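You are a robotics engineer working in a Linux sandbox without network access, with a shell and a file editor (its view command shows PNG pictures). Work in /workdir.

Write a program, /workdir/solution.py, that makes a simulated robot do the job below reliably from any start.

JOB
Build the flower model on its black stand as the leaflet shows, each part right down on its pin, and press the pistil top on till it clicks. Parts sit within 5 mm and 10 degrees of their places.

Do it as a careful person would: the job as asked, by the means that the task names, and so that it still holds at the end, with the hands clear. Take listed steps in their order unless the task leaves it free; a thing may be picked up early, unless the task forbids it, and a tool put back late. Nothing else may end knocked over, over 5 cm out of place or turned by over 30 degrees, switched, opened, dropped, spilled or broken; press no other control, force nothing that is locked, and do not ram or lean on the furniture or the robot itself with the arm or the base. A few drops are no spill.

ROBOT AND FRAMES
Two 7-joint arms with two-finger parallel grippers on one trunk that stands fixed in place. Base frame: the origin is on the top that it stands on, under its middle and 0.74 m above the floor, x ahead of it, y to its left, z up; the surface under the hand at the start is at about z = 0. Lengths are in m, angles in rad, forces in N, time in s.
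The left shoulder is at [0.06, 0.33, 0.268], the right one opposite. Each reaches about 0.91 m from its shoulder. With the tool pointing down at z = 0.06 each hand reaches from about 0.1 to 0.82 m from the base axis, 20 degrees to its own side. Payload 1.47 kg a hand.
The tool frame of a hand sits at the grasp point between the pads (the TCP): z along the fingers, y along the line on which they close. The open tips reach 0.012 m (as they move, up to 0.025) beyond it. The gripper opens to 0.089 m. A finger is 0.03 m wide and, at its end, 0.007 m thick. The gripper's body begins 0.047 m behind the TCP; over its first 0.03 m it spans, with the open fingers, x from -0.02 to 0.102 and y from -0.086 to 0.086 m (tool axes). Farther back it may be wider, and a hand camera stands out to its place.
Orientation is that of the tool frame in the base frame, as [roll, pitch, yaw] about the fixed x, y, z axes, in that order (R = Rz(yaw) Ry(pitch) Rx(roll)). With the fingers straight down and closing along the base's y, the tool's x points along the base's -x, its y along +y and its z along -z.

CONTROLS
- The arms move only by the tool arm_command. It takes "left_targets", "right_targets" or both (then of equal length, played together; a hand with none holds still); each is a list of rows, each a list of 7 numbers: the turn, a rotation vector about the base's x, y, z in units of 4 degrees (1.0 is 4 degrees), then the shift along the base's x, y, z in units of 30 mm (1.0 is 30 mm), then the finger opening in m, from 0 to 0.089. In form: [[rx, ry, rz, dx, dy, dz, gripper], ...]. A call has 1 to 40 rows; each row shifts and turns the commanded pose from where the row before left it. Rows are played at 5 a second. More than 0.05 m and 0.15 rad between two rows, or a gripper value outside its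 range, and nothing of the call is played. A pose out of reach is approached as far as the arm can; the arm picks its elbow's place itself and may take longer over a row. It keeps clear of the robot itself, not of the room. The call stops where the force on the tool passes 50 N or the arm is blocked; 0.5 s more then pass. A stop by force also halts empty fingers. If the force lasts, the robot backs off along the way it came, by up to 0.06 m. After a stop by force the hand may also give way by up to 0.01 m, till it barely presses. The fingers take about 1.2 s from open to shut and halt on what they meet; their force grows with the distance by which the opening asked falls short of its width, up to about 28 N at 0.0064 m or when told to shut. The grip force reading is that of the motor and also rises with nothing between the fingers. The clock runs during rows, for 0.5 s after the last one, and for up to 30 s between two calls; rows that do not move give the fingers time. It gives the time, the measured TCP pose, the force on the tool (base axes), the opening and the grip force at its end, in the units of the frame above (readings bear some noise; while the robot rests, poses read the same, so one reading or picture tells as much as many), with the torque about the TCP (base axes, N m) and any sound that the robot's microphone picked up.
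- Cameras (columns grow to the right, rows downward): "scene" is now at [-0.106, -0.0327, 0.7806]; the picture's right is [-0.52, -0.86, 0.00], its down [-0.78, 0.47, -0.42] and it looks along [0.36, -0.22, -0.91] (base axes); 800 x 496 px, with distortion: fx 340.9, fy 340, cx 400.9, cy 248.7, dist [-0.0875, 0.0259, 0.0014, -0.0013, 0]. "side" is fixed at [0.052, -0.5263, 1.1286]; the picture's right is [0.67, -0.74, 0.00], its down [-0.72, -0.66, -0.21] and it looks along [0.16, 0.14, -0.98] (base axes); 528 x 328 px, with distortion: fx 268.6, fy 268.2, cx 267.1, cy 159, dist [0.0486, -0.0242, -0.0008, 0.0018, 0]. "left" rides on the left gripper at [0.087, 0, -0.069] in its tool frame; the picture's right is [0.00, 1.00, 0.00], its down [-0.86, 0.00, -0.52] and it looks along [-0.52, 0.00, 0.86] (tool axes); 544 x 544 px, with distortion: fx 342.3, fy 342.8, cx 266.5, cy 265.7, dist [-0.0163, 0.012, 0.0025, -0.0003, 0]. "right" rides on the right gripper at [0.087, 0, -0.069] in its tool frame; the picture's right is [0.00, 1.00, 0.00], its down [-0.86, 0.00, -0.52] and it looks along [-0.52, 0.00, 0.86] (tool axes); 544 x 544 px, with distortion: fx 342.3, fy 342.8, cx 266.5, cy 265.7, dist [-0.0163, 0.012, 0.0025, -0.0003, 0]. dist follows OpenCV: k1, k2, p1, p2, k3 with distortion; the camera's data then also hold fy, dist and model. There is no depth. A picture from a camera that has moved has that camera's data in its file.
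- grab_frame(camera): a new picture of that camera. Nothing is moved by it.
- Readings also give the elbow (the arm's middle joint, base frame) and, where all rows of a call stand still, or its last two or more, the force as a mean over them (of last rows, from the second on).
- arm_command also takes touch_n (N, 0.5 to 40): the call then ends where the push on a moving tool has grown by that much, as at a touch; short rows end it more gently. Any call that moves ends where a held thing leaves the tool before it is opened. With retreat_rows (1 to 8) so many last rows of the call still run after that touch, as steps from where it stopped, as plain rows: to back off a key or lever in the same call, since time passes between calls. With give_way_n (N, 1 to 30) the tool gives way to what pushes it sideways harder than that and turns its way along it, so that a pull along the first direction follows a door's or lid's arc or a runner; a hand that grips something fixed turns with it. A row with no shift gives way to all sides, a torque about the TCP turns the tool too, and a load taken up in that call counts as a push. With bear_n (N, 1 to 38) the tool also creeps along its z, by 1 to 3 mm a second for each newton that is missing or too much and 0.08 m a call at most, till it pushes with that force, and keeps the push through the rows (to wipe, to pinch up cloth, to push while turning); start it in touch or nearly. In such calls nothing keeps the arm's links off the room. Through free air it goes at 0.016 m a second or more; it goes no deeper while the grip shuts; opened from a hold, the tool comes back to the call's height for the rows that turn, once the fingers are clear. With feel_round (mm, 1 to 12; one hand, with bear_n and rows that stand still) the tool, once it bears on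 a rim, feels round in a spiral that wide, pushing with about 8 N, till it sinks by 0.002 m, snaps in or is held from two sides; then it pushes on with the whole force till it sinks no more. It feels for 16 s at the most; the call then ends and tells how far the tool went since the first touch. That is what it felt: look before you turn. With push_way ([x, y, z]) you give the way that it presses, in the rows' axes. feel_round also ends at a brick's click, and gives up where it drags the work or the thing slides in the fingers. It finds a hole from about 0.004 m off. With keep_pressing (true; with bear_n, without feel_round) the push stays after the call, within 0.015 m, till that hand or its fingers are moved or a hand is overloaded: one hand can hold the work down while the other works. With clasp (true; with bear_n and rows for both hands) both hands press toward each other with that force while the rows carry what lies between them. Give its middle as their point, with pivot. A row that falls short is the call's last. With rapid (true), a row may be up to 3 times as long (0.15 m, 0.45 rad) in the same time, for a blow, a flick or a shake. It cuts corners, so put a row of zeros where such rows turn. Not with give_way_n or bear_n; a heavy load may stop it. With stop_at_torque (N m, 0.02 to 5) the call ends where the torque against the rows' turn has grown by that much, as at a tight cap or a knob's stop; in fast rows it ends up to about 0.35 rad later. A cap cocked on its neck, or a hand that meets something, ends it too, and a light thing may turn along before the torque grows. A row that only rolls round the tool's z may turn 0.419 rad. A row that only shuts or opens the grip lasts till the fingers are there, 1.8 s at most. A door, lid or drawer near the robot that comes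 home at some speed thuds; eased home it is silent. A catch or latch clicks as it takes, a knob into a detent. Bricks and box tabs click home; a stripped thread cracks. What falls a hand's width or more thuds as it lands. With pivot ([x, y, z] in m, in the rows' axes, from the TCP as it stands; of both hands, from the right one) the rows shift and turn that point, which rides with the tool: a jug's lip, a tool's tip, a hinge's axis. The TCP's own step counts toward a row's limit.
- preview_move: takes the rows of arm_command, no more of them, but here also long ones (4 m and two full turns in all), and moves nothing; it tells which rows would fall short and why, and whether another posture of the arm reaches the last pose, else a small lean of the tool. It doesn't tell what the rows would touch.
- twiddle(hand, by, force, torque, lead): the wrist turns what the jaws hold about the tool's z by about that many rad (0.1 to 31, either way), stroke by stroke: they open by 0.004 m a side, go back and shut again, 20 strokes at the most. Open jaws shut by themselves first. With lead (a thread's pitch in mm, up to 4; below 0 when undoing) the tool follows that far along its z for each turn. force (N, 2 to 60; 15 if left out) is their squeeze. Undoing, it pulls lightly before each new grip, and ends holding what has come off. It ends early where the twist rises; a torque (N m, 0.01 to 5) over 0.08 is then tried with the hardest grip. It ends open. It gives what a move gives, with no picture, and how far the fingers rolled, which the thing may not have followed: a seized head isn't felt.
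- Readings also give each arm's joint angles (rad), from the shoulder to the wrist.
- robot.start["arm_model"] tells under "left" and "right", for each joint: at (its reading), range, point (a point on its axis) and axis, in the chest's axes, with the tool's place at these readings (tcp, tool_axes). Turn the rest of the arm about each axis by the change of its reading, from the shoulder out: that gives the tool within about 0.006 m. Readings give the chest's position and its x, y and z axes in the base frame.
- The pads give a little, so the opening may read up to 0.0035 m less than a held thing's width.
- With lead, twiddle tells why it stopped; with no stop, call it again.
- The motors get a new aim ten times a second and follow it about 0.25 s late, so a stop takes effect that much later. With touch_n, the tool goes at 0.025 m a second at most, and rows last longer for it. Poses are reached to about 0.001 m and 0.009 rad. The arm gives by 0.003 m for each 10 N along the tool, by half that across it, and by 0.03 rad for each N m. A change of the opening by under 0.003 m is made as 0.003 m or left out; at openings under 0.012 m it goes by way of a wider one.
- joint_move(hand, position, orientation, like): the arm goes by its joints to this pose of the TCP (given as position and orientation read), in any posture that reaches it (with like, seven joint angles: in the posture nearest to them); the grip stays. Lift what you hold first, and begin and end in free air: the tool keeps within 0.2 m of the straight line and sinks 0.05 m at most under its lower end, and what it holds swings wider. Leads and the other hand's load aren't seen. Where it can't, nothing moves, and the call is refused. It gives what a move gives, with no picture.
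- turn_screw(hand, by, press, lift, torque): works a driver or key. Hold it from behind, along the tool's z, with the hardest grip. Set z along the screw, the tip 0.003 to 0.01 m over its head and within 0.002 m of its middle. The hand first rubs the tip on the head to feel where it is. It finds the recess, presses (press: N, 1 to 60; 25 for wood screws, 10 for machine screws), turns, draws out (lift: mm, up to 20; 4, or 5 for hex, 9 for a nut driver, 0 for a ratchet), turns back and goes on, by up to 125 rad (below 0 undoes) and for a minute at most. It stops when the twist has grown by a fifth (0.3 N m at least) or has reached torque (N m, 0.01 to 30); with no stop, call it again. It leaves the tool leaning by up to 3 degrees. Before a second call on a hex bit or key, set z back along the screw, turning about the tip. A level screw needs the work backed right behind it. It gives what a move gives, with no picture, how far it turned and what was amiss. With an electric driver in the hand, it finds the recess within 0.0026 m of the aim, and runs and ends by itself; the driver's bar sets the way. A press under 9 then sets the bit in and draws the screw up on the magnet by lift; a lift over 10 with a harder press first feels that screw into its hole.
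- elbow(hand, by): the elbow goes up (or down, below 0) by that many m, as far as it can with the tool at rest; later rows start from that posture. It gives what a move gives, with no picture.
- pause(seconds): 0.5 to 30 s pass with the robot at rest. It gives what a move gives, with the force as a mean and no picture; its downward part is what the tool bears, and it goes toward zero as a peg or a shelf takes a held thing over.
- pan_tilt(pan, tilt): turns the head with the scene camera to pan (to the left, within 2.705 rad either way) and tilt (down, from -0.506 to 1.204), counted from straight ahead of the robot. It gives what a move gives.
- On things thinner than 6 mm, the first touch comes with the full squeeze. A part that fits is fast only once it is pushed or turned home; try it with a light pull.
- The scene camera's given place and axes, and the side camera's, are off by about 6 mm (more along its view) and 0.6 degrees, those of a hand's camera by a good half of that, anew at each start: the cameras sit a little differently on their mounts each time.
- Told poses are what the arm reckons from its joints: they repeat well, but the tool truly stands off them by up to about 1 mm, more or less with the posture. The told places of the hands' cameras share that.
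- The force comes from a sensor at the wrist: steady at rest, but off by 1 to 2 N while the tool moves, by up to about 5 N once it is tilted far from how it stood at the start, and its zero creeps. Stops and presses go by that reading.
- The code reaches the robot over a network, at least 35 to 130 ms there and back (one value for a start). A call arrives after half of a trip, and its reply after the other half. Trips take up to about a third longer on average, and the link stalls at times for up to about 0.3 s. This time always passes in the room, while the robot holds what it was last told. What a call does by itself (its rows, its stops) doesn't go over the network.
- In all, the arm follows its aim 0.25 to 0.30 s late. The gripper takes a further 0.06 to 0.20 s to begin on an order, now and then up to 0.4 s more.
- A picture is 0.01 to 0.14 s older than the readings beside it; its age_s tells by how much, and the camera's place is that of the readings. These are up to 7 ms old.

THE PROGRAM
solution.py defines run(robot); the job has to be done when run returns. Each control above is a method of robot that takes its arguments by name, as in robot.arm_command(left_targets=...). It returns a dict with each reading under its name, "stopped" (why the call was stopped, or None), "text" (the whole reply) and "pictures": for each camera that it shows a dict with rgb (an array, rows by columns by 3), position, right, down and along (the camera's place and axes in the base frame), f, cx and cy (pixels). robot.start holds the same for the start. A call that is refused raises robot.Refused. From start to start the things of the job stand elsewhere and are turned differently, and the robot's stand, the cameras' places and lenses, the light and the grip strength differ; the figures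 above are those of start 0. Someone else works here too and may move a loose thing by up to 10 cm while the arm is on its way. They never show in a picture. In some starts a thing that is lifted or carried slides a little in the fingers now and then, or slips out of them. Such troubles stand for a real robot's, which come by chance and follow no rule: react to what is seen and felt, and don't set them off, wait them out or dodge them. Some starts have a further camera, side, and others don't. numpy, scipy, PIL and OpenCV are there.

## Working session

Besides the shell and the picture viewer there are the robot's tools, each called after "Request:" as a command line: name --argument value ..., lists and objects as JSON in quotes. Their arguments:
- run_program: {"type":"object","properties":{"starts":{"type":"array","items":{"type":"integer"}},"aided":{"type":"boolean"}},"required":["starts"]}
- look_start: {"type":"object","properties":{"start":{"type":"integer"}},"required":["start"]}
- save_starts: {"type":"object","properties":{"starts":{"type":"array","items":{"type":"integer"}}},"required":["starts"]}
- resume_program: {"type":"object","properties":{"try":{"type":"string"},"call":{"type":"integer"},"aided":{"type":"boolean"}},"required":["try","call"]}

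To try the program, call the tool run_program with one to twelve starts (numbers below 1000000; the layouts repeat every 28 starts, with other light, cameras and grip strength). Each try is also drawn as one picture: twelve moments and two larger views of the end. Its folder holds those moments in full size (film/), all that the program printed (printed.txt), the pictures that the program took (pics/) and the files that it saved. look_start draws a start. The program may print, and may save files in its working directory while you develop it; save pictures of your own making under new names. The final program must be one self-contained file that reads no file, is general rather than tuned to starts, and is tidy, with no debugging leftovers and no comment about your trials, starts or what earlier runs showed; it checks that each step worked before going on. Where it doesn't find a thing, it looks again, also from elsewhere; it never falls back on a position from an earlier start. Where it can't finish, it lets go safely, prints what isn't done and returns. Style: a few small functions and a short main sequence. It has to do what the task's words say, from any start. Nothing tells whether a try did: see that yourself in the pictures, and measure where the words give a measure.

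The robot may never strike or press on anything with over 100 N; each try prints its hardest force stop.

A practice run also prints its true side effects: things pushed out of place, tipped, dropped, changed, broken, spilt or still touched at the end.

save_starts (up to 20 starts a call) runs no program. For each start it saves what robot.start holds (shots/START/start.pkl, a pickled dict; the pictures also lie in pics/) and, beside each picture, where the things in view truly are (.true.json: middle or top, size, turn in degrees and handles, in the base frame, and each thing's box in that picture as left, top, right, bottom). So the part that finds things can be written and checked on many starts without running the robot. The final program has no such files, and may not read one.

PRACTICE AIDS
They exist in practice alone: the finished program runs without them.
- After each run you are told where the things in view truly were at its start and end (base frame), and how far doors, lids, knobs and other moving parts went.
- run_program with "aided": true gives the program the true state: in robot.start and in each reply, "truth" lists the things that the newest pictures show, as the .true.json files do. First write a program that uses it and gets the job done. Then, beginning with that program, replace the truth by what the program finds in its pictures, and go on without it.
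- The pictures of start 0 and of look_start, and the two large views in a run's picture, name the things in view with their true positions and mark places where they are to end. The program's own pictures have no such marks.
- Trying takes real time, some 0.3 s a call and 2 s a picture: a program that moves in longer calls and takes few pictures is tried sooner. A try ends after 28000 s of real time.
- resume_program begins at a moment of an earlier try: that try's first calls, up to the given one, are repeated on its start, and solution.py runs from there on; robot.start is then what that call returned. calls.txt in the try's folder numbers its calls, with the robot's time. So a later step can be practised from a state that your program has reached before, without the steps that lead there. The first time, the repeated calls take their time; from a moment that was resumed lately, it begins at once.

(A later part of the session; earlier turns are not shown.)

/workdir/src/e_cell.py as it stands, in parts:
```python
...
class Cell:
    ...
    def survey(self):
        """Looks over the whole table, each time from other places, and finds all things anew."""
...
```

```bash
cd /workdir && cat src/g_hands.py
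```

```text
# ---------------------------------------------------------------- handling

PIN_HEIGHTS = {"leaf": 0.017, "sepal": 0.017, "cup": 0.037, "core": 0.034, "pistil": 0.020, "stamen": 0.013, "petal": 0.017}
SLIDE = np.array([0.004, 0.001, 0.004, 0.06, 0.2, 0.12])
ON_PIN = (0.0005, 0.0005, 0.005, 0.05, 0.05, 0.05)
TOUCH = 6


def pinched(view, shape, T):
    """Tells whether a shape at T fills the gap between the pads."""
    x, y, z = apply(inv(view.tool @ shift(z=tip_reach(view.opening))) @ T, shape.points).T
    y = y[(np.abs(x) < 0.016) & (z < 0.001) & (z > -0.038)]
    return len(y) > 0 and max(abs(y.max() - view.opening / 2), abs(y.min() + view.opening / 2)) < 0.0035


def look_at_hand(cell, arm):
    """Notes from a picture how the held part sits in the fingers. Gives the picture, and whether it has slid."""
    view, part, shape = arm.picture(), arm.part, arm.part.shape
    if view.opening < 0.001:
        arm.part = None
        raise Lost(f"a {part.kind} has slipped out")
    part.T = T = view.tool @ inv(arm.grasp.T)
    sight, pads = Sight([view], cell.around(part, 0.05)), view.tool @ shift(z=tip_reach(view.opening) - 0.006)

    def slide(T1):
        return norm(untwist(inv(pads) @ T1 @ inv(T) @ pads) / SLIDE[[0, 0, 0, 4, 4, 4]])

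    x, _, z = (inv(pads) @ view.T)[:3, 3]
    firm = (0.002, 0.001, 0.002 if part.kind in BLADED else 0.00002, 0.03, 0.03 if shape.radius < 0.025 else 0.1, 0.03)
    part.T = sight.fit(shape, T, (6, 4, 2, 1.5), firm, pads @ turn("y", np.arctan2(x, z)))
    support = sight.support(shape, part.T)
    log("  held", round(support, 2), fmt(inv(T) @ part.T), "open", round(view.opening / MM, 1), view.name)  #D
    if support < 0.45 or slide(part.T) > 0.6:
        fits = [sight.fit(shape, pads @ twist(step) @ inv(pads) @ T, (14, 9, 6, 4, 2, 1.5), (0.004,) * 3 + (0.12, 0.2, 0.12), pads)
                for step in np.random.default_rng(0).normal(0, SLIDE, (150, 6))]
        rated = [(sight.support(shape, fit), fit) for fit in fits if pinched(view, shape, fit)]
        if rated: log("  SLID?", round(max(r[0] for r in rated), 2), fmt(inv(T) @ max(rated, key=lambda r: r[0])[1]), len(rated))  #D
        _, part.T = max([(max(0.4, support + 0.08), part.T)] + rated, key=lambda each: each[0])
    arm.grasp = Grasp(inv(part.T) @ view.tool, view.opening + 0.0007)
    return view, slide(part.T) > 0.8


def stand_in(cell, view, part):
    """Where one close picture has the stand, or None if it shows that the stand isn't there."""
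    sight, shape = Sight([view], {part, *cell.seated()}), cell.stand.shape
    T = sight.fit(shape, cell.stand.T, (6, 4, 2, 1.5), (0.005, 0.005, 0.002, 0.003, 0.003, 0.05))
    log("  stand", round(sight.support(shape, T), 2), len(sight.rows(shape, T, 2)), fmt(inv(cell.stand.T) @ T))  #D
    if sight.support(shape, T) > 0.22:
        return T
    return cell.stand.T if len(sight.rows(shape, T, 2)) < 80 else None


def seat_in(cell, view, part, seat):
    """Where one close picture has a place on the stand. What is known of the stand is brought up to date."""
    T = stand_in(cell, view, part)
    if T is None:
        raise Lost("the stand is no longer where it was")
    cell.place_stand(shift(*T[:2, 3]) @ turn("z", np.arctan2(T[1, 0], T[0, 0])))
    return T @ seat


def height_on_pin(cell, view, part, seat):
    """How far above its seat a picture shows a part; infinite if it isn't on its pin."""
    place = seat_in(cell, view, part, seat)
    sight = Sight([view], {cell.stand, *cell.seated()} - {part})
    fits = [sight.fit(part.shape, shift(z=z) @ place, (4, 2, 1.5), ON_PIN, shift(z=z) @ place) for z in np.arange(5) * 0.004]
    T = max(fits, key=lambda T: sight.support(part.shape, T))
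    off = untwist(inv(place) @ T)
    log("  on pin", round(sight.support(part.shape, T), 2), fmt(inv(place) @ T), view.name)  #D
    return off[2] if sight.support(part.shape, T) > 0.25 and norm(off[:2]) < 0.003 and norm(off[3:]) < 9 * DEG else np.inf


def reach_for(cell, part, plan, views):
    """Brings the open fingers from free air around a part, their way corrected by a last picture."""
    arm = plan.arm
    if not arm.move(plan.source @ plan.grasp.T @ shift(z=-BACK), touch_n=TOUCH):
        raise Trouble(f"something is in the way to a {part.kind}")
    view, near = arm.picture(), cell.around(part, 0.06)
    part.T = Sight(views + [view], near).fit(part.shape, plan.source, (3, 2, 1.5), NEARLY)
    sight = Sight([view], near)
    log("  before", round(sight.support(part.shape, sight.fit(part.shape, part.T, (3, 2), NEARLY)), 2), round(colour_share(part, sight), 2), fmt(inv(plan.source) @ part.T), view.name)  #D
    if sight.support(part.shape, sight.fit(part.shape, part.T, (3, 2), NEARLY)) < 0.25 and colour_share(part, sight) < 0.5:
        raise Trouble(f"a {part.kind} has been moved")
    tool = part.T @ plan.grasp.T
    if not (arm.move(tool @ shift(z=-0.6 * BACK), touch_n=TOUCH) and arm.move(tool, stride=0.003, touch_n=TOUCH)):
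        raise Trouble(f"the fingers met something at a {part.kind}")


def take(cell, part, plan, views):
    """Picks a part up and lifts it into free air."""
    arm, grasp, opening = plan.arm, plan.grasp, min(plan.grasp.width + plan.play, WIDE)
    _, posture, out = Planner(cell, part).access(arm, plan.source, grasp, False)
    cell.park(arm.other)
    arm.travel(posture, cell.room())
    arm.grip(opening)
    gate = arm.aim
    try:
        reach_for(cell, part, plan, views)
        arm.grip(0)
        log("  grip", round(grasp.width / MM, 1), state(arm))  #D
        if not max(grasp.width - 0.005, 0.001) < arm.opening < grasp.width + 0.003:
            raise Trouble(f"the fingers missed a {part.kind}")
        if not arm.move(shift(z=LIFT) @ arm.aim, stride=0.004, touch_n=2 * TOUCH):
            if arm.holds():
                arm.move(part.T @ grasp.T, touch_n=TOUCH)
            raise Trouble(f"a {part.kind} didn't come along")
    except Trouble:
        cell.mishaps.append((arm, plan.source @ grasp.T))
        arm.grip(opening)
        arm.move(inv(out) @ gate, touch_n=2 * TOUCH)
        arm.move(gate)
        raise
    cell.things.remove(part)
    arm.part, arm.grasp = part, grasp
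    arm.move(out @ arm.aim)
    look_at_hand(cell, arm)


def carry(cell, arm, targets):
    """Brings the held part over the best of a planner's `targets`. Gives that target and the step back out."""
    for _ in range(5):
        planner = Planner(cell, arm.part)
        found = planner.ending(arm, targets(planner))
        if found is None:
            break
        end, posture, out = found
        arm.travel(posture, planner.room)
        view, slid = look_at_hand(cell, arm)
        if stand_in(cell, view, arm.part) is None:
            cell.follow_stand(arm)
        elif not slid:
            return end, out
    raise Trouble(f"the {arm.part.kind} can't get there as it is held")


def let_go(cell, arm):
    """Opens the fingers a little and draws them back."""
    cell.things.append(arm.part)
    arm.part = None
    arm.grip(min(arm.grasp.width + SNUG, WIDE))
    arm.move(arm.aim @ shift(z=-BACK), stride=0.004, touch_n=2 * TOUCH)


def set_down(cell, arm, wished=()):
    """Lays the held part on a free spot of the table."""
    part = arm.part
    roll, pitch, _ = Rotation.from_matrix(part.T[:3, :3]).as_euler("xyz", degrees=True)
    rests = RESTS[part.kind] + [(roll, pitch, 6)]
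    end, out = carry(cell, arm, lambda planner: [(T, -9) for T in wished] + planner.on_table(rests))
    if arm.move(shift(z=0.008) @ end @ arm.grasp.T, touch_n=TOUCH):
        arm.move(shift(z=-0.001) @ end @ arm.grasp.T, stride=0.0007, touch_n=3)
    part.T = arm.tool @ inv(arm.grasp.T)
    log("  down", fmt(inv(end) @ part.T), state(arm))  #D
    let_go(cell, arm)
    arm.move(out @ arm.aim)


def lower(arm, tool, pin):
    """Lowers a held part onto a pin of some height till it meets something. Gives how far short of `tool` it ends."""
    if (arm.move(shift(z=pin + 0.003) @ tool, stride=0.003, touch_n=TOUCH)
            and arm.move(shift(z=pin - 0.006) @ tool, stride=0.0007, touch_n=3.5)):
        arm.move(shift(z=0.003) @ tool, stride=0.0015, touch_n=8)
        arm.move(shift(z=-0.002) @ tool, stride=0.0007, touch_n=5)
    log("  slid", round((arm.tool - tool)[2, 3] / MM, 1), "off", (arm.tool - tool)[:2, 3] / MM, state(arm))  #D
    return (arm.tool - tool)[2, 3]


def slide_on(cell, arm, end):
    """Slides the held part down its pin to `end` on the stand. If it catches, tries around where it went deepest."""
    part, pin, planner = arm.part, PIN_HEIGHTS[arm.part.kind], Planner(cell, arm.part)
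    offsets, best = [(0, 0), *product(np.arange(-3, 4) * 0.002, np.arange(-2, 3) * 0.0018)], (np.inf, (0, 0))
    for _ in range(12):
        if not arm.move(shift(z=pin + 0.009) @ cell.stand.T @ end @ arm.grasp.T, touch_n=2 * TOUCH) and arm.holds():
            raise Trouble(f"something is in the way of the {part.kind}")
        view, slid = look_at_hand(cell, arm)
        place = seat_in(cell, view, part, end)
        if slid and np.isinf(planner.hand_cost(place, arm.grasp, SNUG, 8)):
            break
        if not slid:
            offset = offsets.pop(norm(np.subtract(offsets, best[1]) * (0.6, 1)).argmin())
            way = unit((place - view.T)[:3, 3] * (1, 1, 0))
            log("  try", np.array(offset) / MM)  #D
            short = lower(arm, pose(p=offset @ np.array([way, np.cross((0, 0, 1), way)])) @ place @ arm.grasp.T, pin)
            best, part.T = min(best, (max(short, pin - 0.006) + norm(offset), offset)), arm.tool @ inv(arm.grasp.T)
            if short < 0.005 and height_on_pin(cell, arm.picture(), part, end) < 0.007:
                return
    raise Trouble(f"the {part.kind} doesn't go onto its pin")


def press(cell, part, forces):
    """Presses a part down its pin with shut fingers, harder and harder till it clicks. Tells whether it did."""
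    way = Planner(cell, part).pressing()
    if way is None:
        log("  no way to press")  #D
        return False
    arm, posture, out, tool = way
    cell.park(arm.other)
    arm.travel(posture, cell.room())
    arm.grip(0)
    tool, clicked = seat_in(cell, arm.picture(), part, inv(cell.stand.T) @ tool), False
    arm.move(tool @ shift(z=-BACK), touch_n=TOUCH)
    for force in forces:
        if not clicked and arm.move(shift(z=0.009) @ tool, touch_n=TOUCH):
            arm.move(shift(z=-0.005 - 0.0004 * force) @ tool, stride=0.0006, touch_n=force)
            clicked = any(sound in arm.readings["text"] for sound in ("snap", "click"))
    height = (arm.tool - tool)[2, 3]
    log("  press", arm.hand, round(height / MM, 1), state(arm), "lean", round(180 - tiltof(tool)))  #D
    arm.move(tool @ shift(z=-BACK))
    arm.move(out @ arm.aim)
    if abs(height) > 0.004:
        part.seat = None
        raise Trouble(f"the {part.kind} isn't down on its pin")
    return clicked


def insert(cell, arm):
    """Sets the held part on a free pin and sees that it is right down. If it doesn't go on, it is still held."""
    part = arm.part
    end, out = carry(cell, arm, Planner.on_seats)
    gate, end = arm.aim, inv(cell.stand.T) @ end
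    log("  to", part.kind, (end[:2, 3] / MM).round(), "lean", round(180 - tiltof(gate)))  #D
    try:
        slide_on(cell, arm, end)
    except Trouble:
        cell.mishaps.append((arm, cell.stand.T @ end @ arm.grasp.T))
        arm.move(shift(z=max(0, gate[2, 3] - out[2, 3] - arm.aim[2, 3])) @ arm.aim, touch_n=2 * TOUCH)
        arm.move(gate)
        raise
    part.T, part.seat = cell.stand.T @ end, min(cell.free_seats(part.kind), key=lambda seat: norm((seat - end)[:3, 3]))
    let_go(cell, arm)
    views = chain([arm.picture()], islice(cell.looks(arm, part), 3))
    arm.move(out @ arm.aim)
    height = next(filter(np.isfinite, (height_on_pin(cell, view, part, end) for view in views)), None)
    if height is None:
        part.seat = None
        raise Trouble(f"the {part.kind} hasn't stayed on its pin")
    if height > 0.002 and part.kind != "pistil":
        press(cell, part, [TOUCH])


# ---------------------------------------------------------------- the job

def relocate(cell, part, how):
    """Takes a part where `how`, one of the planner's methods, leads it. Tells whether there was a way."""
    plan = how(Planner(cell, part))
    if plan is None:
        return False
    log(part.kind, how.__name__, part.centre.round(2).tolist(), describe(plan))  #D
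    part.tries += 1
    views = cell.inspect(plan.arm, part)
    plan = how(Planner(cell, part))
    if plan is None:
        return False
    log("  plan", describe(plan))  #D
    take(cell, part, plan, views)
    if how in (Planner.direct, Planner.sideways):
        insert(cell, plan.arm)
    else:
        set_down(cell, plan.arm, [plan.end])
    return True


def make_room(cell, kind):
    """Moves aside the loose parts that the next parts on the stand would cover or shut in."""
    ghosts = cell.flower([kind])
    outline = cKDTree(np.vstack([ghost.points[:, :2] for ghost in ghosts]))
    for part in cell.loose():
        gap = outline.query(part.points[:, :2])[0].min()
        if part.tries < 3 and (gap < 0.005 or gap < 0.07 and not Planner(cell, part, ghosts).aside()):
            relocate(cell, part, Planner.aside)


def advance(cell, kind):
    """Makes one move toward seating a part of a kind."""
    parts = sorted(cell.loose([kind]), key=lambda part: (part.tries // 2, norm(part.centre - cell.stand.centre)))
    if not parts:
        raise Lost(f"a {kind} is missing")
    neighbours = [other for part in parts + cell.flower([kind]) for other in cell.around(part, 0.07) if other in cell.loose()]
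    moves = [(part, how) for how in (Planner.direct, Planner.detour, Planner.sideways) for part in parts if part.tries < 9]
    moves += [(part, Planner.aside) for part in parts + neighbours if part.tries < 4]
    if not any(relocate(cell, part, how) for part, how in moves):
        raise Lost(f"no way to take a {kind}")


def build(cell):
    """Does the leaflet's steps in their order, as far as they are still to be done."""
    for kind in SEATS:
        if cell.free_seats(kind):
            make_room(cell, kind)
        while cell.free_seats(kind):
            advance(cell, kind)
        if kind == "pistil" and not cell.clicked:
            cell.clicked = press(cell, next(part for part in cell.seated() if part.kind == kind), [20, 34])
            if not cell.clicked:
                raise Trouble("the pistil top doesn't click")


def recover(cell, lost):
    """Empties the hands and, if things are not where they were, looks for them anew."""
    for arm in cell.arms:
        if arm.part:
            arm.holds()
            look_at_hand(cell, arm)
            if lost:
                cell.follow_stand(arm)
            set_down(cell, arm)
    if lost:
        cell.survey()


def finish(cell):
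    """Takes the hands out of the way and tells what isn't done."""
    for arm in cell.arms:
        if arm.part:
            arm.move(shift(z=-0.4) @ arm.aim, stride=0.005, touch_n=3)
            let_go(cell, arm)
            arm.move(shift(z=0.1) @ arm.aim)
        with suppress(Trouble):
            cell.park(arm)
    for kind in SEATS:
        if cell.free_seats(kind):
            print(f"Not done: {len(cell.free_seats(kind))} of the {kind} parts.")
    if not cell.clicked:
        print("Not done: the pistil top hasn't clicked.")


def run(robot):
    cell, lost = Cell(robot), True
    for _ in range(16):
        try:
            recover(cell, lost)
            lost = False
            build(cell)
            final_looks(cell)  #D
            break
        except Trouble as trouble:
            log("TROUBLE", trouble)  #D
            lost = lost or isinstance(trouble, Lost)
    finish(cell)
```

Request:
run_program --starts '[0,1,2,3,4,5,6,8,9,11,12,13]'

```text
start 0: the program ran to its end; ended at 2392 s after 971 calls; force stops 0; side effects: none; picture: runs/021_start0/film.png
truly, at the start (base frame, m): flower model stand middle [0.367, -0.257, 0.058], turned 82.0 degrees; model leaf middle [0.383, 0.127, 0.014], turned 123.0 degrees; model leaf middle [0.094, -0.551, 0.009], turned -3.0 degrees; narrow sepal middle [0.449, -0.421, 0.016], turned -7.0 degrees; model petal middle [0.131, 0.109, 0.005], turned -33.0 degrees; stamen middle [0.338, -0.433, 0.042], turned -88.0 degrees; narrow sepal middle [0.425, -0.485, 0.027], turned 2.0 degrees; model petal middle [0.283, 0.004, 0.036], turned 4.0 degrees; narrow sepal middle [0.437, -0.576, 0.02], turned 142.0 degrees; model petal middle [0.289, -0.079, 0.036], turned 4.0 degrees;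 narrow sepal middle [0.175, -0.664, 0.01], turned 37.0 degrees; model petal middle [0.398, 0.012, 0.036], turned 4.0 degrees; stamen middle [0.342, -0.55, 0.042], turned -88.0 degrees; narrow sepal middle [0.427, -0.675, 0.016], turned -119.0 degrees; model petal middle [0.404, -0.07, 0.036], turned 4.0 degrees; stamen middle [0.343, -0.589, 0.042], turned -88.0 degrees
truly, at the end (base frame, m): flower model stand middle [0.367, -0.257, 0.058], turned 82.0 degrees; model leaf middle [0.432, -0.368, 0.039], turned -60.0 degrees; model leaf middle [0.46, -0.168, 0.039], turned 44.0 degrees; narrow sepal middle [0.303, -0.195, 0.088], turned 136.0 degrees; model petal middle [0.434, -0.32, 0.107], turned -44.0 degrees; stamen middle [0.373, -0.287, 0.112], turned 84.0 degrees; narrow sepal middle [0.383, -0.345, 0.088], turned -80.0 degrees; model petal middle [0.328, -0.339, 0.106], turned -116.0 degrees; stamen middle [0.398, -0.261, 0.112], turned 162.0 degrees; narrow sepal middle [0.456, -0.269, 0.088], turned -8.0 degrees; model petal middle [0.448, -0.214, 0.107], turned 28.0 degrees; stamen middle [0.345, -0.236, 0.112], turned -11.0 degrees; narrow sepal middle [0.406, -0.177, 0.088], turned 64.0 degrees; model petal middle [0.351, -0.167, 0.106], turned 100.0 degrees; stamen middle [0.34, -0.272, 0.112], turned 14.0 degrees; narrow sepal middle [0.289, -0.299, 0.088], turned -152.0 degrees
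truly, parts that move: light switch rocker turns from -7 (shut) to 7 (open) degrees: 7 at the start, 7 to 7 on the way, 7 at the end

start 1: the program ran to its end; ended at 2216 s after 1129 calls; force stops 0; side effects: none; picture: runs/021_start1/film.png
truly, at the start (base frame, m): flower model stand middle [0.318, -0.122, 0.058], turned -91.0 degrees; model leaf middle [0.425, 0.344, 0.009], turned 118.0 degrees; model leaf middle [0.147, -0.601, 0.009], turned 1.0 degrees; narrow sepal middle [0.114, -0.188, 0.01], turned -142.0 degrees; model petal middle [0.25, 0.248, 0.011], turned 128.0 degrees; stamen middle [0.323, -0.341, 0.042], turned -90.0 degrees; narrow sepal middle [0.253, -0.619, 0.01], turned -152.0 degrees; model petal middle [0.278, 0.125, 0.036], turned 0.0 degrees; stamen middle [0.323, -0.38, 0.042], turned -90.0 degrees; narrow sepal middle [0.441, -0.324, 0.011], turned 180.0 degrees; model petal middle [0.278, 0.042, 0.036], turned 0.0 degrees; stamen middle [0.323, -0.419, 0.042], turned -90.0 degrees; narrow sepal middle [0.146, -0.461, 0.01], turned 173.0 degrees; model petal middle [0.393, 0.125, 0.036], turned 0.0 degrees; stamen middle [0.323, -0.458, 0.042], turned -90.0 degrees; narrow sepal middle [0.499, -0.471, 0.01], turned 109.0 degrees
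truly, at the end (base frame, m): flower model stand middle [0.318, -0.122, 0.058], turned -91.0 degrees; model leaf middle [0.237, -0.222, 0.039], turned -129.0 degrees; model leaf middle [0.241, -0.019, 0.039], turned 127.0 degrees; narrow sepal middle [0.391, -0.071, 0.088], turned 35.0 degrees; model petal middle [0.345, -0.21, 0.106], turned -73.0 degrees; stamen middle [0.309, -0.093, 0.112], turned -89.0 degrees; narrow sepal middle [0.39, -0.175, 0.089], turned -34.0 degrees; model petal middle [0.409, -0.124, 0.106], turned -1.0 degrees; stamen middle [0.287, -0.122, 0.112], turned -16.0 degrees; narrow sepal middle [0.287, -0.206, 0.089], turned -113.0 degrees; model petal middle [0.348, -0.036, 0.106], turned 71.0 degrees; stamen middle [0.343, -0.141, 0.112], turned 113.0 degrees; narrow sepal middle [0.292, -0.037, 0.088], turned 107.0 degrees; model petal middle [0.243, -0.174, 0.106], turned -145.0 degrees; stamen middle [0.343, -0.104, 0.112], turned -150.0 degrees; narrow sepal middle [0.229, -0.12, 0.088], turned 179.0 degrees

start 2: the program ran to its end; ended at 2006 s after 856 calls; force stops 0; side effects: none; picture: runs/021_start2/film.png
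truly, at the start (base frame, m): flower model stand middle [0.315, -0.26, 0.058], turned -90.0 degrees; model leaf middle [0.429, 0.058, 0.019], turned -169.0 degrees; model leaf middle [0.204, -0.618, 0.02], turned -82.0 degrees; narrow sepal middle [0.456, -0.674, 0.01], turned 122.0 degrees; model petal middle [0.307, 0.091, 0.036], turned -1.0 degrees; stamen middle [0.308, -0.453, 0.042], turned -92.0 degrees; narrow sepal middle [0.381, -0.417, 0.016], turned 124.0 degrees; model petal middle [0.305, 0.008, 0.036], turned -1.0 degrees; stamen middle [0.307, -0.492, 0.042], turned -92.0 degrees; narrow sepal middle [0.46, -0.268, 0.01], turned 92.0 degrees; model petal middle [0.303, -0.075, 0.036], turned -1.0 degrees; stamen middle [0.305, -0.531, 0.042], turned -92.0 degrees; narrow sepal middle [0.34, -0.542, 0.02], turned -89.0 degrees; model petal middle [0.119, -0.159, 0.005], turned -101.0 degrees; stamen middle [0.304, -0.57, 0.042], turned -92.0 degrees; narrow sepal middle [0.175, -0.492, 0.01], turned -97.0 degrees
truly, at the end (base frame, m): flower model stand middle [0.315, -0.26, 0.058], turned -90.0 degrees; model leaf middle [0.415, -0.005, 0.028], turned -126.0 degrees; model leaf middle [0.236, -0.159, 0.039], turned 128.0 degrees; narrow sepal middle [0.456, -0.674, 0.01], turned 122.0 degrees; model petal middle [0.307, 0.091, 0.036], turned -1.0 degrees; stamen middle [0.308, -0.453, 0.042], turned -92.0 degrees; narrow sepal middle [0.381, -0.417, 0.016], turned 124.0 degrees; model petal middle [0.56, -0.66, 0.005], turned 1.0 degrees; stamen middle [0.307, -0.492, 0.042], turned -92.0 degrees; narrow sepal middle [0.46, -0.268, 0.01], turned 92.0 degrees; model petal middle [0.56, 0.181, 0.005], turned 1.0 degrees; stamen middle [0.305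, -0.531, 0.042], turned -92.0 degrees; narrow sepal middle [0.34, -0.542, 0.02], turned -89.0 degrees; model petal middle [0.14, 0.141, 0.005], turned 90.0 degrees; stamen middle [0.304, -0.57, 0.042], turned -92.0 degrees; narrow sepal middle [0.039, -0.561, 0.01], turned 92.0 degrees
Not done: 1 of the leaf parts.
Not done: 5 of the sepal parts.
Not done: 1 of the cup parts.
Not done: 1 of the core parts.
Not done: 1 of the pistil parts.
Not done: 5 of the stamen parts.
Not done: 5 of the petal parts.
Not done: the pistil top hasn't clicked.

start 3: the program ran to its end; ended at 1639 s after 892 calls; force stops 0; side effects: none; picture: runs/021_start3/film.png
truly, at the start (base frame, m): flower model stand middle [0.325, -0.435, 0.058], turned 171.0 degrees; model leaf middle [0.494, 0.027, 0.009], turned 36.0 degrees; model leaf middle [0.283, -0.833, 0.029], turned 0.0 degrees; narrow sepal middle [0.193, -0.898, 0.01], turned -21.0 degrees; model petal middle [0.275, -0.05, 0.011], turned 102.0 degrees; stamen middle [0.323, -0.641, 0.042], turned -90.0 degrees; narrow sepal middle [0.379, -0.589, 0.01], turned 21.0 degrees; model petal middle [0.043, -0.202, 0.005], turned 122.0 degrees; stamen middle [0.323, -0.68, 0.042], turned -90.0 degrees; narrow sepal middle [0.11, -0.468, 0.01], turned 105.0 degrees; model petal middle [0.278, -0.258, 0.036], turned 0.0 degrees; stamen middle [0.323, -0.719, 0.042], turned -90.0 degrees; narrow sepal middle [0.583, -0.709, 0.01], turned 69.0 degrees; model petal middle [0.393, -0.175, 0.036], turned 0.0 degrees; stamen middle [0.323, -0.758, 0.042], turned -90.0 degrees; narrow sepal middle [0.079, -0.596, 0.01], turned -123.0 degrees
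truly, at the end (base frame, m): flower model stand middle [0.325, -0.436, 0.058], turned 171.0 degrees; model leaf middle [0.238, -0.342, 0.039], turned 133.0 degrees; model leaf middle [0.438, -0.373, 0.039], turned 29.0 degrees; narrow sepal middle [0.366, -0.515, 0.088], turned -63.0 degrees; model petal middle [0.39, -0.371, 0.106], turned 45.0 degrees; stamen middle [0.356, -0.43, 0.112], turned -176.0 degrees; narrow sepal middle [0.246, -0.395, 0.088], turned 153.0 degrees; model petal middle [0.235, -0.45, 0.106], turned -171.0 degrees; stamen middle [0.304, -0.457, 0.112], turned 96.0 degrees; narrow sepal middle [0.413, -0.421, 0.088], turned 9.0 degrees; model petal middle [0.311, -0.526, 0.106], turned -99.0 degrees; stamen middle [0.33, -0.405, 0.112], turned -55.0 degrees; narrow sepal middle [0.262, -0.499, 0.088], turned -135.0 degrees; model petal middle [0.284, -0.354, 0.106], turned 117.0 degrees; stamen middle [0.34, -0.463, 0.112], turned 102.0 degrees; narrow sepal middle [0.339, -0.347, 0.088], turned 81.0 degrees

start 4: the program ran to its end; ended at 2722 s after 1173 calls; force stops 0; side effects: none; picture: runs/021_start4/film.png
truly, at the start (base frame, m): flower model stand middle [0.343, -0.042, 0.058], turned -107.0 degrees; model leaf middle [0.439, 0.409, 0.014], turned 114.0 degrees; model leaf middle [0.263, -0.505, 0.009], turned -29.0 degrees; narrow sepal middle [0.437, -0.231, 0.013], turned 153.0 degrees; model petal middle [0.288, 0.357, 0.036], turned -5.0 degrees; stamen middle [0.323, -0.241, 0.042], turned -90.0 degrees; narrow sepal middle [0.42, -0.487, 0.01], turned 154.0 degrees; model petal middle [0.281, 0.274, 0.036], turned -5.0 degrees; stamen middle [0.323, -0.28, 0.042], turned -90.0 degrees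; narrow sepal middle [0.147, -0.03, 0.01], turned 68.0 degrees; model petal middle [0.274, 0.191, 0.036], turned -5.0 degrees; stamen middle [0.323, -0.319, 0.042], turned -90.0 degrees; narrow sepal middle [0.243, -0.251, 0.02], turned -124.0 degrees; model petal middle [0.395, 0.264, 0.036], turned -5.0 degrees; stamen middle [0.323, -0.358, 0.042], turned -90.0 degrees; narrow sepal middle [0.504, -0.314, 0.01], turned 63.0 degrees
truly, at the end (base frame, m): flower model stand middle [0.343, -0.042, 0.058], turned -107.0 degrees; model leaf middle [0.238, -0.116, 0.039], turned -145.0 degrees; model leaf middle [0.297, 0.078, 0.039], turned 111.0 degrees; narrow sepal middle [0.257, -0.015, 0.088], turned 163.0 degrees; model petal middle [0.345, -0.133, 0.106], turned -89.0 degrees; stamen middle [0.342, -0.011, 0.112], turned -38.0 degrees; narrow sepal middle [0.292, -0.115, 0.088], turned -125.0 degrees; model petal middle [0.256, -0.071, 0.106], turned -161.0 degrees; stamen middle [0.361, -0.066, 0.112], turned 120.0 degrees; narrow sepal middle [0.341, 0.048, 0.088], turned 91.0 degrees; model petal middle [0.395, 0.033, 0.106], turned 55.0 degrees; stamen middle [0.313, -0.033, 0.112], turned 40.0 degrees; narrow sepal middle [0.397, -0.113, 0.088], turned -53.0 degrees; model petal middle [0.278, 0.006, 0.044], turned 140.0 degrees; stamen middle [0.372, -0.031, 0.112], turned -172.0 degrees; narrow sepal middle [0.427, -0.012, 0.088], turned 19.0 degrees

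start 5: the program did not end by itself; ended at 49 s after 41 calls; force stops 0; side effects: none; picture: runs/021_start5/film.png
truly, at the start (base frame, m): flower model stand middle [0.302, -0.089, 0.058], turned -88.0 degrees; model leaf middle [0.427, 0.394, 0.013], turned 91.0 degrees; model leaf middle [0.268, -0.429, 0.029], turned -4.0 degrees; narrow sepal middle [0.492, -0.325, 0.01], turned -177.0 degrees; model petal middle [0.187, 0.346, 0.01], turned -3.0 degrees; stamen middle [0.321, -0.24, 0.042], turned -94.0 degrees; narrow sepal middle [0.453, -0.128, 0.01], turned 91.0 degrees; model petal middle [0.261, 0.221, 0.036], turned 1.0 degrees; stamen middle [0.318, -0.279, 0.042], turned -94.0 degrees; model petal middle [0.166, 0.087, 0.005], turned 173.0 degrees; stamen middle [0.316, -0.318, 0.042], turned -94.0 degrees; narrow sepal middle [0.189, -0.248, 0.01], turned 54.0 degrees; model petal middle [0.501, 0.256, 0.005], turned -107.0 degrees; stamen middle [0.313, -0.357, 0.042], turned -94.0 degrees; narrow sepal middle [0.508, -0.401, 0.01], turned 153.0 degrees; model petal middle [0.377, 0.14, 0.036], turned 1.0 degrees
truly, at the end (base frame, m): flower model stand middle [0.302, -0.089, 0.058], turned -88.0 degrees; model leaf middle [0.427, 0.394, 0.013], turned 91.0 degrees; model leaf middle [0.268, -0.429, 0.029], turned -4.0 degrees; narrow sepal middle [0.492, -0.325, 0.01], turned -177.0 degrees; model petal middle [0.187, 0.346, 0.01], turned -3.0 degrees; stamen middle [0.321, -0.24, 0.042], turned -94.0 degrees; narrow sepal middle [0.453, -0.128, 0.01], turned 91.0 degrees; model petal middle [0.261, 0.221, 0.036], turned 1.0 degrees; stamen middle [0.318, -0.279, 0.042], turned -94.0 degrees; narrow sepal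 middle [0.08, -0.427, 0.01], turned 161.0 degrees; model petal middle [0.166, 0.087, 0.005], turned 173.0 degrees; stamen middle [0.316, -0.318, 0.042], turned -94.0 degrees; narrow sepal middle [0.189, -0.248, 0.01], turned 54.0 degrees; model petal middle [0.501, 0.256, 0.005], turned -107.0 degrees; stamen middle [0.313, -0.357, 0.042], turned -94.0 degrees; narrow sepal middle [0.508, -0.401, 0.01], turned 153.0 degrees

start 6: the program ran to its end; ended at 3077 s after 1528 calls; force stops 0; side effects: none; picture: runs/021_start6/film.png
truly, at the start (base frame, m): flower model stand middle [0.308, -0.392, 0.058], turned -85.0 degrees; model leaf middle [0.335, -0.008, 0.013], turned -118.0 degrees; model leaf middle [0.063, -0.788, 0.009], turned 147.0 degrees; narrow sepal middle [0.253, -0.832, 0.016], turned -135.0 degrees; model petal middle [0.155, -0.021, 0.011], turned 168.0 degrees; stamen middle [0.273, -0.591, 0.042], turned -90.0 degrees; narrow sepal middle [0.055, -0.653, 0.01], turned -176.0 degrees; model petal middle [0.212, -0.134, 0.036], turned 5.0 degrees; stamen middle [0.273, -0.63, 0.042], turned -90.0 degrees; narrow sepal middle [0.459, -0.785, 0.01], turned 168.0 degrees; model petal middle [0.219, -0.217, 0.036], turned 5.0 degrees; stamen middle [0.273, -0.669, 0.042], turned -90.0 degrees; narrow sepal middle [0.403, -0.653, 0.016], turned -4.0 degrees; model petal middle [0.327, -0.125, 0.036], turned 5.0 degrees; stamen middle [0.273, -0.708, 0.042], turned -90.0 degrees; narrow sepal middle [0.385, -0.736, 0.02], turned 68.0 degrees
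truly, at the end (base frame, m): flower model stand middle [0.309, -0.392, 0.058], turned -85.0 degrees; model leaf middle [0.239, -0.5, 0.039], turned -123.0 degrees; model leaf middle [0.221, -0.298, 0.039], turned 133.0 degrees; narrow sepal middle [0.289, -0.479, 0.088], turned -103.0 degrees; model petal middle [0.344, -0.476, 0.107], turned -67.0 degrees; stamen middle [0.297, -0.363, 0.112], turned -75.0 degrees; narrow sepal middle [0.385, -0.438, 0.088], turned -31.0 degrees; model petal middle [0.24, -0.452, 0.106], turned -139.0 degrees; stamen middle [0.278, -0.394, 0.112], turned -7.0 degrees; narrow sepal middle [0.376, -0.333, 0.088], turned 41.0 degrees; model petal middle [0.329, -0.302, 0.106], turned 77.0 degrees; stamen middle [0.335, -0.408, 0.112], turned -153.0 degrees; narrow sepal middle [0.274, -0.309, 0.088], turned 113.0 degrees; model petal middle [0.23, -0.345, 0.106], turned 149.0 degrees; stamen middle [0.302, -0.422, 0.112], turned 75.0 degrees; narrow sepal middle [0.22, -0.4, 0.088], turned -175.0 degrees
Not done: 1 of the petal parts.

start 8: the program ran to its end; ended at 1678 s after 722 calls; force stops 0; side effects: none; picture: runs/021_start8/film.png
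truly, at the start (base frame, m): flower model stand middle [0.22, -0.106, 0.058], turned 175.0 degrees; model leaf middle [0.521, 0.24, 0.009], turned -131.0 degrees; model leaf middle [0.162, -0.546, 0.014], turned 60.0 degrees; narrow sepal middle [0.358, -0.297, 0.027], turned 0.0 degrees; model petal middle [0.223, 0.289, 0.011], turned 59.0 degrees; stamen middle [0.273, -0.291, 0.042], turned -90.0 degrees; narrow sepal middle [0.04, -0.206, 0.01], turned 174.0 degrees; model petal middle [0.207, 0.163, 0.036], turned 3.0 degrees; stamen middle [0.273, -0.33, 0.042], turned -90.0 degrees; narrow sepal middle [0.533, -0.482, 0.01], turned 68.0 degrees; model petal middle [0.212, 0.08, 0.036], turned 3.0 degrees; stamen middle [0.273, -0.369, 0.042], turned -90.0 degrees; narrow sepal middle [0.507, -0.38, 0.01], turned 55.0 degrees; model petal middle [0.322, 0.169, 0.036], turned 3.0 degrees; stamen middle [0.273, -0.408, 0.042], turned -90.0 degrees; narrow sepal middle [0.37, -0.526, 0.014], turned 107.0 degrees
truly, at the end (base frame, m): flower model stand middle [0.22, -0.106, 0.058], turned 175.0 degrees; model leaf middle [0.327, -0.035, 0.039], turned 33.0 degrees; model leaf middle [0.126, -0.019, 0.039], turned 137.0 degrees; narrow sepal middle [0.307, -0.085, 0.088], turned 13.0 degrees; model petal middle [0.223, 0.289, 0.011], turned 59.0 degrees; stamen middle [0.273, -0.291, 0.042], turned -90.0 degrees; narrow sepal middle [0.04, -0.206, 0.01], turned 174.0 degrees; model petal middle [0.208, 0.162, 0.036], turned 3.0 degrees; stamen middle [0.273, -0.33, 0.042], turned -90.0 degrees; narrow sepal middle [0.267, -0.182, 0.088], turned -59.0 degrees; model petal middle [0.519, -0.385, 0.005], turned 1.0 degrees; stamen middle [0.273, -0.369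, 0.042], turned -90.0 degrees; narrow sepal middle [0.227, -0.017, 0.088], turned 85.0 degrees; model petal middle [0.322, 0.169, 0.036], turned 3.0 degrees; stamen middle [0.273, -0.408, 0.042], turned -90.0 degrees; narrow sepal middle [0.162, -0.174, 0.088], turned -131.0 degrees
Not done: 1 of the sepal parts.
Not done: 1 of the cup parts.
Not done: 1 of the core parts.
Not done: 1 of the pistil parts.
Not done: 5 of the stamen parts.
Not done: 5 of the petal parts.
Not done: the pistil top hasn't clicked.

start 9: the program did not end by itself; ended at 51 s after 40 calls; force stops 0; side effects: none; picture: runs/021_start9/film.png
truly, at the start (base frame, m): flower model stand middle [0.347, -0.191, 0.058], turned 5.0 degrees; model leaf middle [0.45, 0.264, 0.009], turned -110.0 degrees; model leaf middle [0.24, -0.531, 0.014], turned 6.0 degrees; narrow sepal middle [0.172, -0.148, 0.01], turned -31.0 degrees; model petal middle [0.21, 0.251, 0.01], turned -21.0 degrees; stamen middle [0.323, -0.341, 0.042], turned -90.0 degrees; narrow sepal middle [0.511, -0.37, 0.01], turned -73.0 degrees; model petal middle [0.251, 0.115, 0.036], turned 5.0 degrees; stamen middle [0.323, -0.38, 0.042], turned -90.0 degrees; narrow sepal middle [0.414, -0.583, 0.012], turned 135.0 degrees; model petal middle [0.233, -0.013, 0.011], turned -118.0 degrees; stamen middle [0.323, -0.419, 0.042], turned -90.0 degrees; narrow sepal middle [0.094, -0.212, 0.01], turned 154.0 degrees; model petal middle [0.366, 0.126, 0.036], turned 5.0 degrees; stamen middle [0.323, -0.458, 0.042], turned -90.0 degrees; narrow sepal middle [0.314, -0.605, 0.01], turned 6.0 degrees
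truly, at the end (base frame, m): flower model stand middle [0.347, -0.191, 0.058], turned 5.0 degrees; model leaf middle [0.45, 0.264, 0.009], turned -110.0 degrees; model leaf middle [0.24, -0.531, 0.014], turned 6.0 degrees; narrow sepal middle [0.172, -0.148, 0.01], turned -31.0 degrees; model petal middle [0.21, 0.251, 0.01], turned -21.0 degrees; stamen middle [0.323, -0.341, 0.042], turned -90.0 degrees; narrow sepal middle [0.511, -0.37, 0.01], turned -73.0 degrees; model petal middle [0.251, 0.115, 0.036], turned 5.0 degrees; stamen middle [0.323, -0.38, 0.042], turned -90.0 degrees; narrow sepal middle [0.414, -0.583, 0.012], turned 135.0 degrees; model petal middle [0.233, -0.013, 0.011], turned -118.0 degrees; stamen middle [0.323, -0.419, 0.042], turned -90.0 degrees; narrow sepal middle [0.094, -0.212, 0.01], turned 154.0 degrees; model petal middle [0.366, 0.126, 0.036], turned 5.0 degrees; stamen middle [0.323, -0.458, 0.042], turned -90.0 degrees; narrow sepal middle [0.314, -0.605, 0.01], turned 6.0 degrees

start 11: the program ran to its end; ended at 1635 s after 837 calls; force stops 0; side effects: none; picture: runs/021_start11/film.png
truly, at the start (base frame, m): flower model stand middle [0.337, -0.226, 0.058], turned 89.0 degrees; model leaf middle [0.291, 0.122, 0.029], turned 6.0 degrees; model leaf middle [0.179, -0.635, 0.009], turned 90.0 degrees; narrow sepal middle [0.42, -0.445, 0.02], turned -31.0 degrees; model petal middle [0.129, 0.136, 0.011], turned 177.0 degrees; stamen middle [0.323, -0.441, 0.042], turned -90.0 degrees; narrow sepal middle [0.435, -0.556, 0.02], turned 94.0 degrees; model petal middle [0.188, 0.027, 0.036], turned 6.0 degrees; stamen middle [0.323, -0.48, 0.042], turned -90.0 degrees; narrow sepal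 middle [0.35, -0.711, 0.01], turned -4.0 degrees; model petal middle [0.197, -0.055, 0.036], turned 6.0 degrees; stamen middle [0.323, -0.519, 0.042], turned -90.0 degrees; narrow sepal middle [0.525, -0.534, 0.01], turned 86.0 degrees; model petal middle [0.303, 0.04, 0.036], turned 6.0 degrees; stamen middle [0.323, -0.558, 0.042], turned -90.0 degrees; narrow sepal middle [0.583, -0.658, 0.01], turned -95.0 degrees
truly, at the end (base frame, m): flower model stand middle [0.337, -0.226, 0.058], turned 89.0 degrees; model leaf middle [0.417, -0.126, 0.039], turned 51.0 degrees; model leaf middle [0.415, -0.328, 0.039], turned -53.0 degrees; narrow sepal middle [0.363, -0.311, 0.088], turned -73.0 degrees; model petal middle [0.31, -0.138, 0.106], turned 107.0 degrees; stamen middle [0.346, -0.255, 0.112], turned 98.0 degrees; narrow sepal middle [0.426, -0.227, 0.088], turned -1.0 degrees; model petal middle [0.41, -0.28, 0.106], turned -37.0 degrees; stamen middle [0.368, -0.226, 0.112], turned 172.0 degrees; narrow sepal middle [0.264, -0.277, 0.088], turned -145.0 degrees; model petal middle [0.307, -0.312, 0.106], turned -109.0 degrees; stamen middle [0.312, -0.207, 0.112], turned -45.0 degrees; narrow sepal middle [0.265, -0.172, 0.088], turned 143.0 degrees; model petal middle [0.411, -0.173, 0.106], turned 35.0 degrees; stamen middle [0.312, -0.243, 0.112], turned 19.0 degrees; narrow sepal middle [0.366, -0.141, 0.088], turned 71.0 degrees

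start 12: the program ran to its end; ended at 1495 s after 797 calls; force stops 0; side effects: none; picture: runs/021_start12/film.png
truly, at the start (base frame, m): flower model stand middle [0.318, 0.051, 0.058], turned -178.0 degrees; model leaf middle [0.367, 0.478, 0.029], turned -5.0 degrees; model leaf middle [0.241, -0.328, 0.009], turned 110.0 degrees; narrow sepal middle [0.271, -0.228, 0.02], turned 29.0 degrees; model petal middle [0.254, 0.489, 0.036], turned -5.0 degrees; stamen middle [0.331, -0.111, 0.042], turned -89.0 degrees; narrow sepal middle [0.418, -0.164, 0.027], turned 1.0 degrees; model petal middle [0.246, 0.406, 0.036], turned -5.0 degrees; stamen middle [0.332, -0.15, 0.042], turned -89.0 degrees; narrow sepal middle [0.377, -0.32, 0.014], turned 88.0 degrees; model petal middle [0.184, 0.274, 0.011], turned -169.0 degrees; stamen middle [0.333, -0.189, 0.042], turned -89.0 degrees; narrow sepal middle [0.42, -0.248, 0.02], turned -82.0 degrees; model petal middle [0.361, 0.395, 0.036], turned -5.0 degrees; stamen middle [0.334, -0.228, 0.042], turned -89.0 degrees; narrow sepal middle [0.093, -0.027, 0.01], turned -141.0 degrees
truly, at the end (base frame, m): flower model stand middle [0.318, 0.051, 0.058], turned -178.0 degrees; model leaf middle [0.417, 0.133, 0.039], turned 40.0 degrees; model leaf middle [0.214, 0.127, 0.039], turned 144.0 degrees; narrow sepal middle [0.268, -0.023, 0.088], turned -124.0 degrees; model petal middle [0.232, 0.019, 0.106], turned -160.0 degrees; stamen middle [0.347, 0.061, 0.112], turned -172.0 degrees; narrow sepal middle [0.402, 0.081, 0.088], turned 20.0 degrees; model petal middle [0.261, 0.123, 0.107], turned 128.0 degrees; stamen middle [0.317, 0.081, 0.112], turned -101.0 degrees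; narrow sepal middle [0.232, 0.075, 0.088], turned 164.0 degrees; model petal middle [0.369, 0.127, 0.107], turned 56.0 degrees; stamen middle [0.301, 0.025, 0.112], turned 49.0 degrees; narrow sepal middle [0.373, -0.02, 0.088], turned -52.0 degrees; model petal middle [0.406, 0.025, 0.106], turned -16.0 degrees; stamen middle [0.337, 0.026, 0.112], turned 116.0 degrees; narrow sepal middle [0.315, 0.14, 0.088], turned 92.0 degrees

start 13: the program ran to its end; ended at 2096 s after 940 calls; force stops 0; side effects: none; picture: runs/021_start13/film.png
truly, at the start (base frame, m): flower model stand middle [0.315, 0.04, 0.058], turned -90.0 degrees; model leaf middle [0.409, 0.448, 0.014], turned 143.0 degrees; model leaf middle [0.182, -0.258, 0.014], turned 166.0 degrees; narrow sepal middle [0.139, 0.058, 0.01], turned -170.0 degrees; model petal middle [0.276, 0.424, 0.036], turned -10.0 degrees; stamen middle [0.278, -0.112, 0.042], turned -96.0 degrees; narrow sepal middle [0.454, 0.009, 0.01], turned -97.0 degrees; model petal middle [0.262, 0.343, 0.036], turned -10.0 degrees; stamen middle [0.274, -0.15, 0.042], turned -96.0 degrees; narrow sepal middle [0.421, -0.218, 0.016], turned 0.0 degrees; model petal middle [0.248, 0.261, 0.036], turned -10.0 degrees; stamen middle [0.27, -0.189, 0.042], turned -96.0 degrees; narrow sepal middle [0.473, -0.319, 0.01], turned 25.0 degrees; model petal middle [0.375, 0.323, 0.036], turned -10.0 degrees; stamen middle [0.266, -0.228, 0.042], turned -96.0 degrees; narrow sepal middle [0.36, -0.292, 0.019], turned -26.0 degrees
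truly, at the end (base frame, m): flower model stand middle [0.315, 0.04, 0.058], turned -90.0 degrees; model leaf middle [0.236, 0.141, 0.039], turned 128.0 degrees; model leaf middle [0.236, -0.061, 0.039], turned -128.0 degrees; narrow sepal middle [0.226, 0.04, 0.088], turned 180.0 degrees; model petal middle [0.241, 0.094, 0.107], turned 144.0 degrees; stamen middle [0.306, 0.069, 0.112], turned -93.0 degrees; narrow sepal middle [0.287, 0.125, 0.088], turned 108.0 degrees; model petal middle [0.343, -0.047, 0.106], turned -72.0 degrees; stamen middle [0.284, 0.04, 0.112], turned 55.0 degrees; narrow sepal middle [0.387, -0.012, 0.088], turned -36.0 degrees; model petal middle [0.343, 0.127, 0.106], turned 72.0 degrees; stamen middle [0.34, 0.022, 0.112], turned 146.0 degrees; narrow sepal middle [0.288, -0.045, 0.088], turned -108.0 degrees; model petal middle [0.241, -0.014, 0.106], turned -144.0 degrees; stamen middle [0.306, 0.011, 0.112], turned 119.0 degrees; narrow sepal middle [0.387, 0.092, 0.088], turned 36.0 degrees
```

```bash
cd /workdir
cat dev/sum.py; tail -12 runs/021_start5/printed.txt; tail -12 runs/021_start9/printed.txt; ls runs/021_start5 runs/021_start0
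```

```text
"""summary of logs: sum.py 017 [-v]"""
import sys,glob,re
for d in sorted(glob.glob(f'/workdir/runs/{sys.argv[1]}_start*'),key=lambda d:int(d.split('start')[1])):
    try: L=open(d+'/log.txt').read().split('\n')
    except FileNotFoundError: continue
    n=lambda k:sum(k in l for l in L)
    print('==',d.split('/')[-1],'picks',n(' grip '),'slides',n(' slid '),'downs',n(' down '),'slid?',n('SLID?'),'refused',n('REFUSED'),'surveys',n(' survey '),L[-2][-40:])
    last=''
    for l in L:
        if re.match(r'\d+ \d+ [a-z]+ (direct|detour|aside)',l): last=' '.join(l.split()[2:4])
        if 'TROUBLE' in l or 'STOP' in l or 'SOUND' in l or 'Error' in l: print('  ',last,'|',l[:150])
runs/021_start0:
calls.txt
film
film.png
log.txt
pics
printed.txt
solution.py
start.pkl
views.pkl

runs/021_start5:
calls.txt
film
film.png
log.txt
pics
printed.txt
solution.py
start.pkl
views.pkl
```

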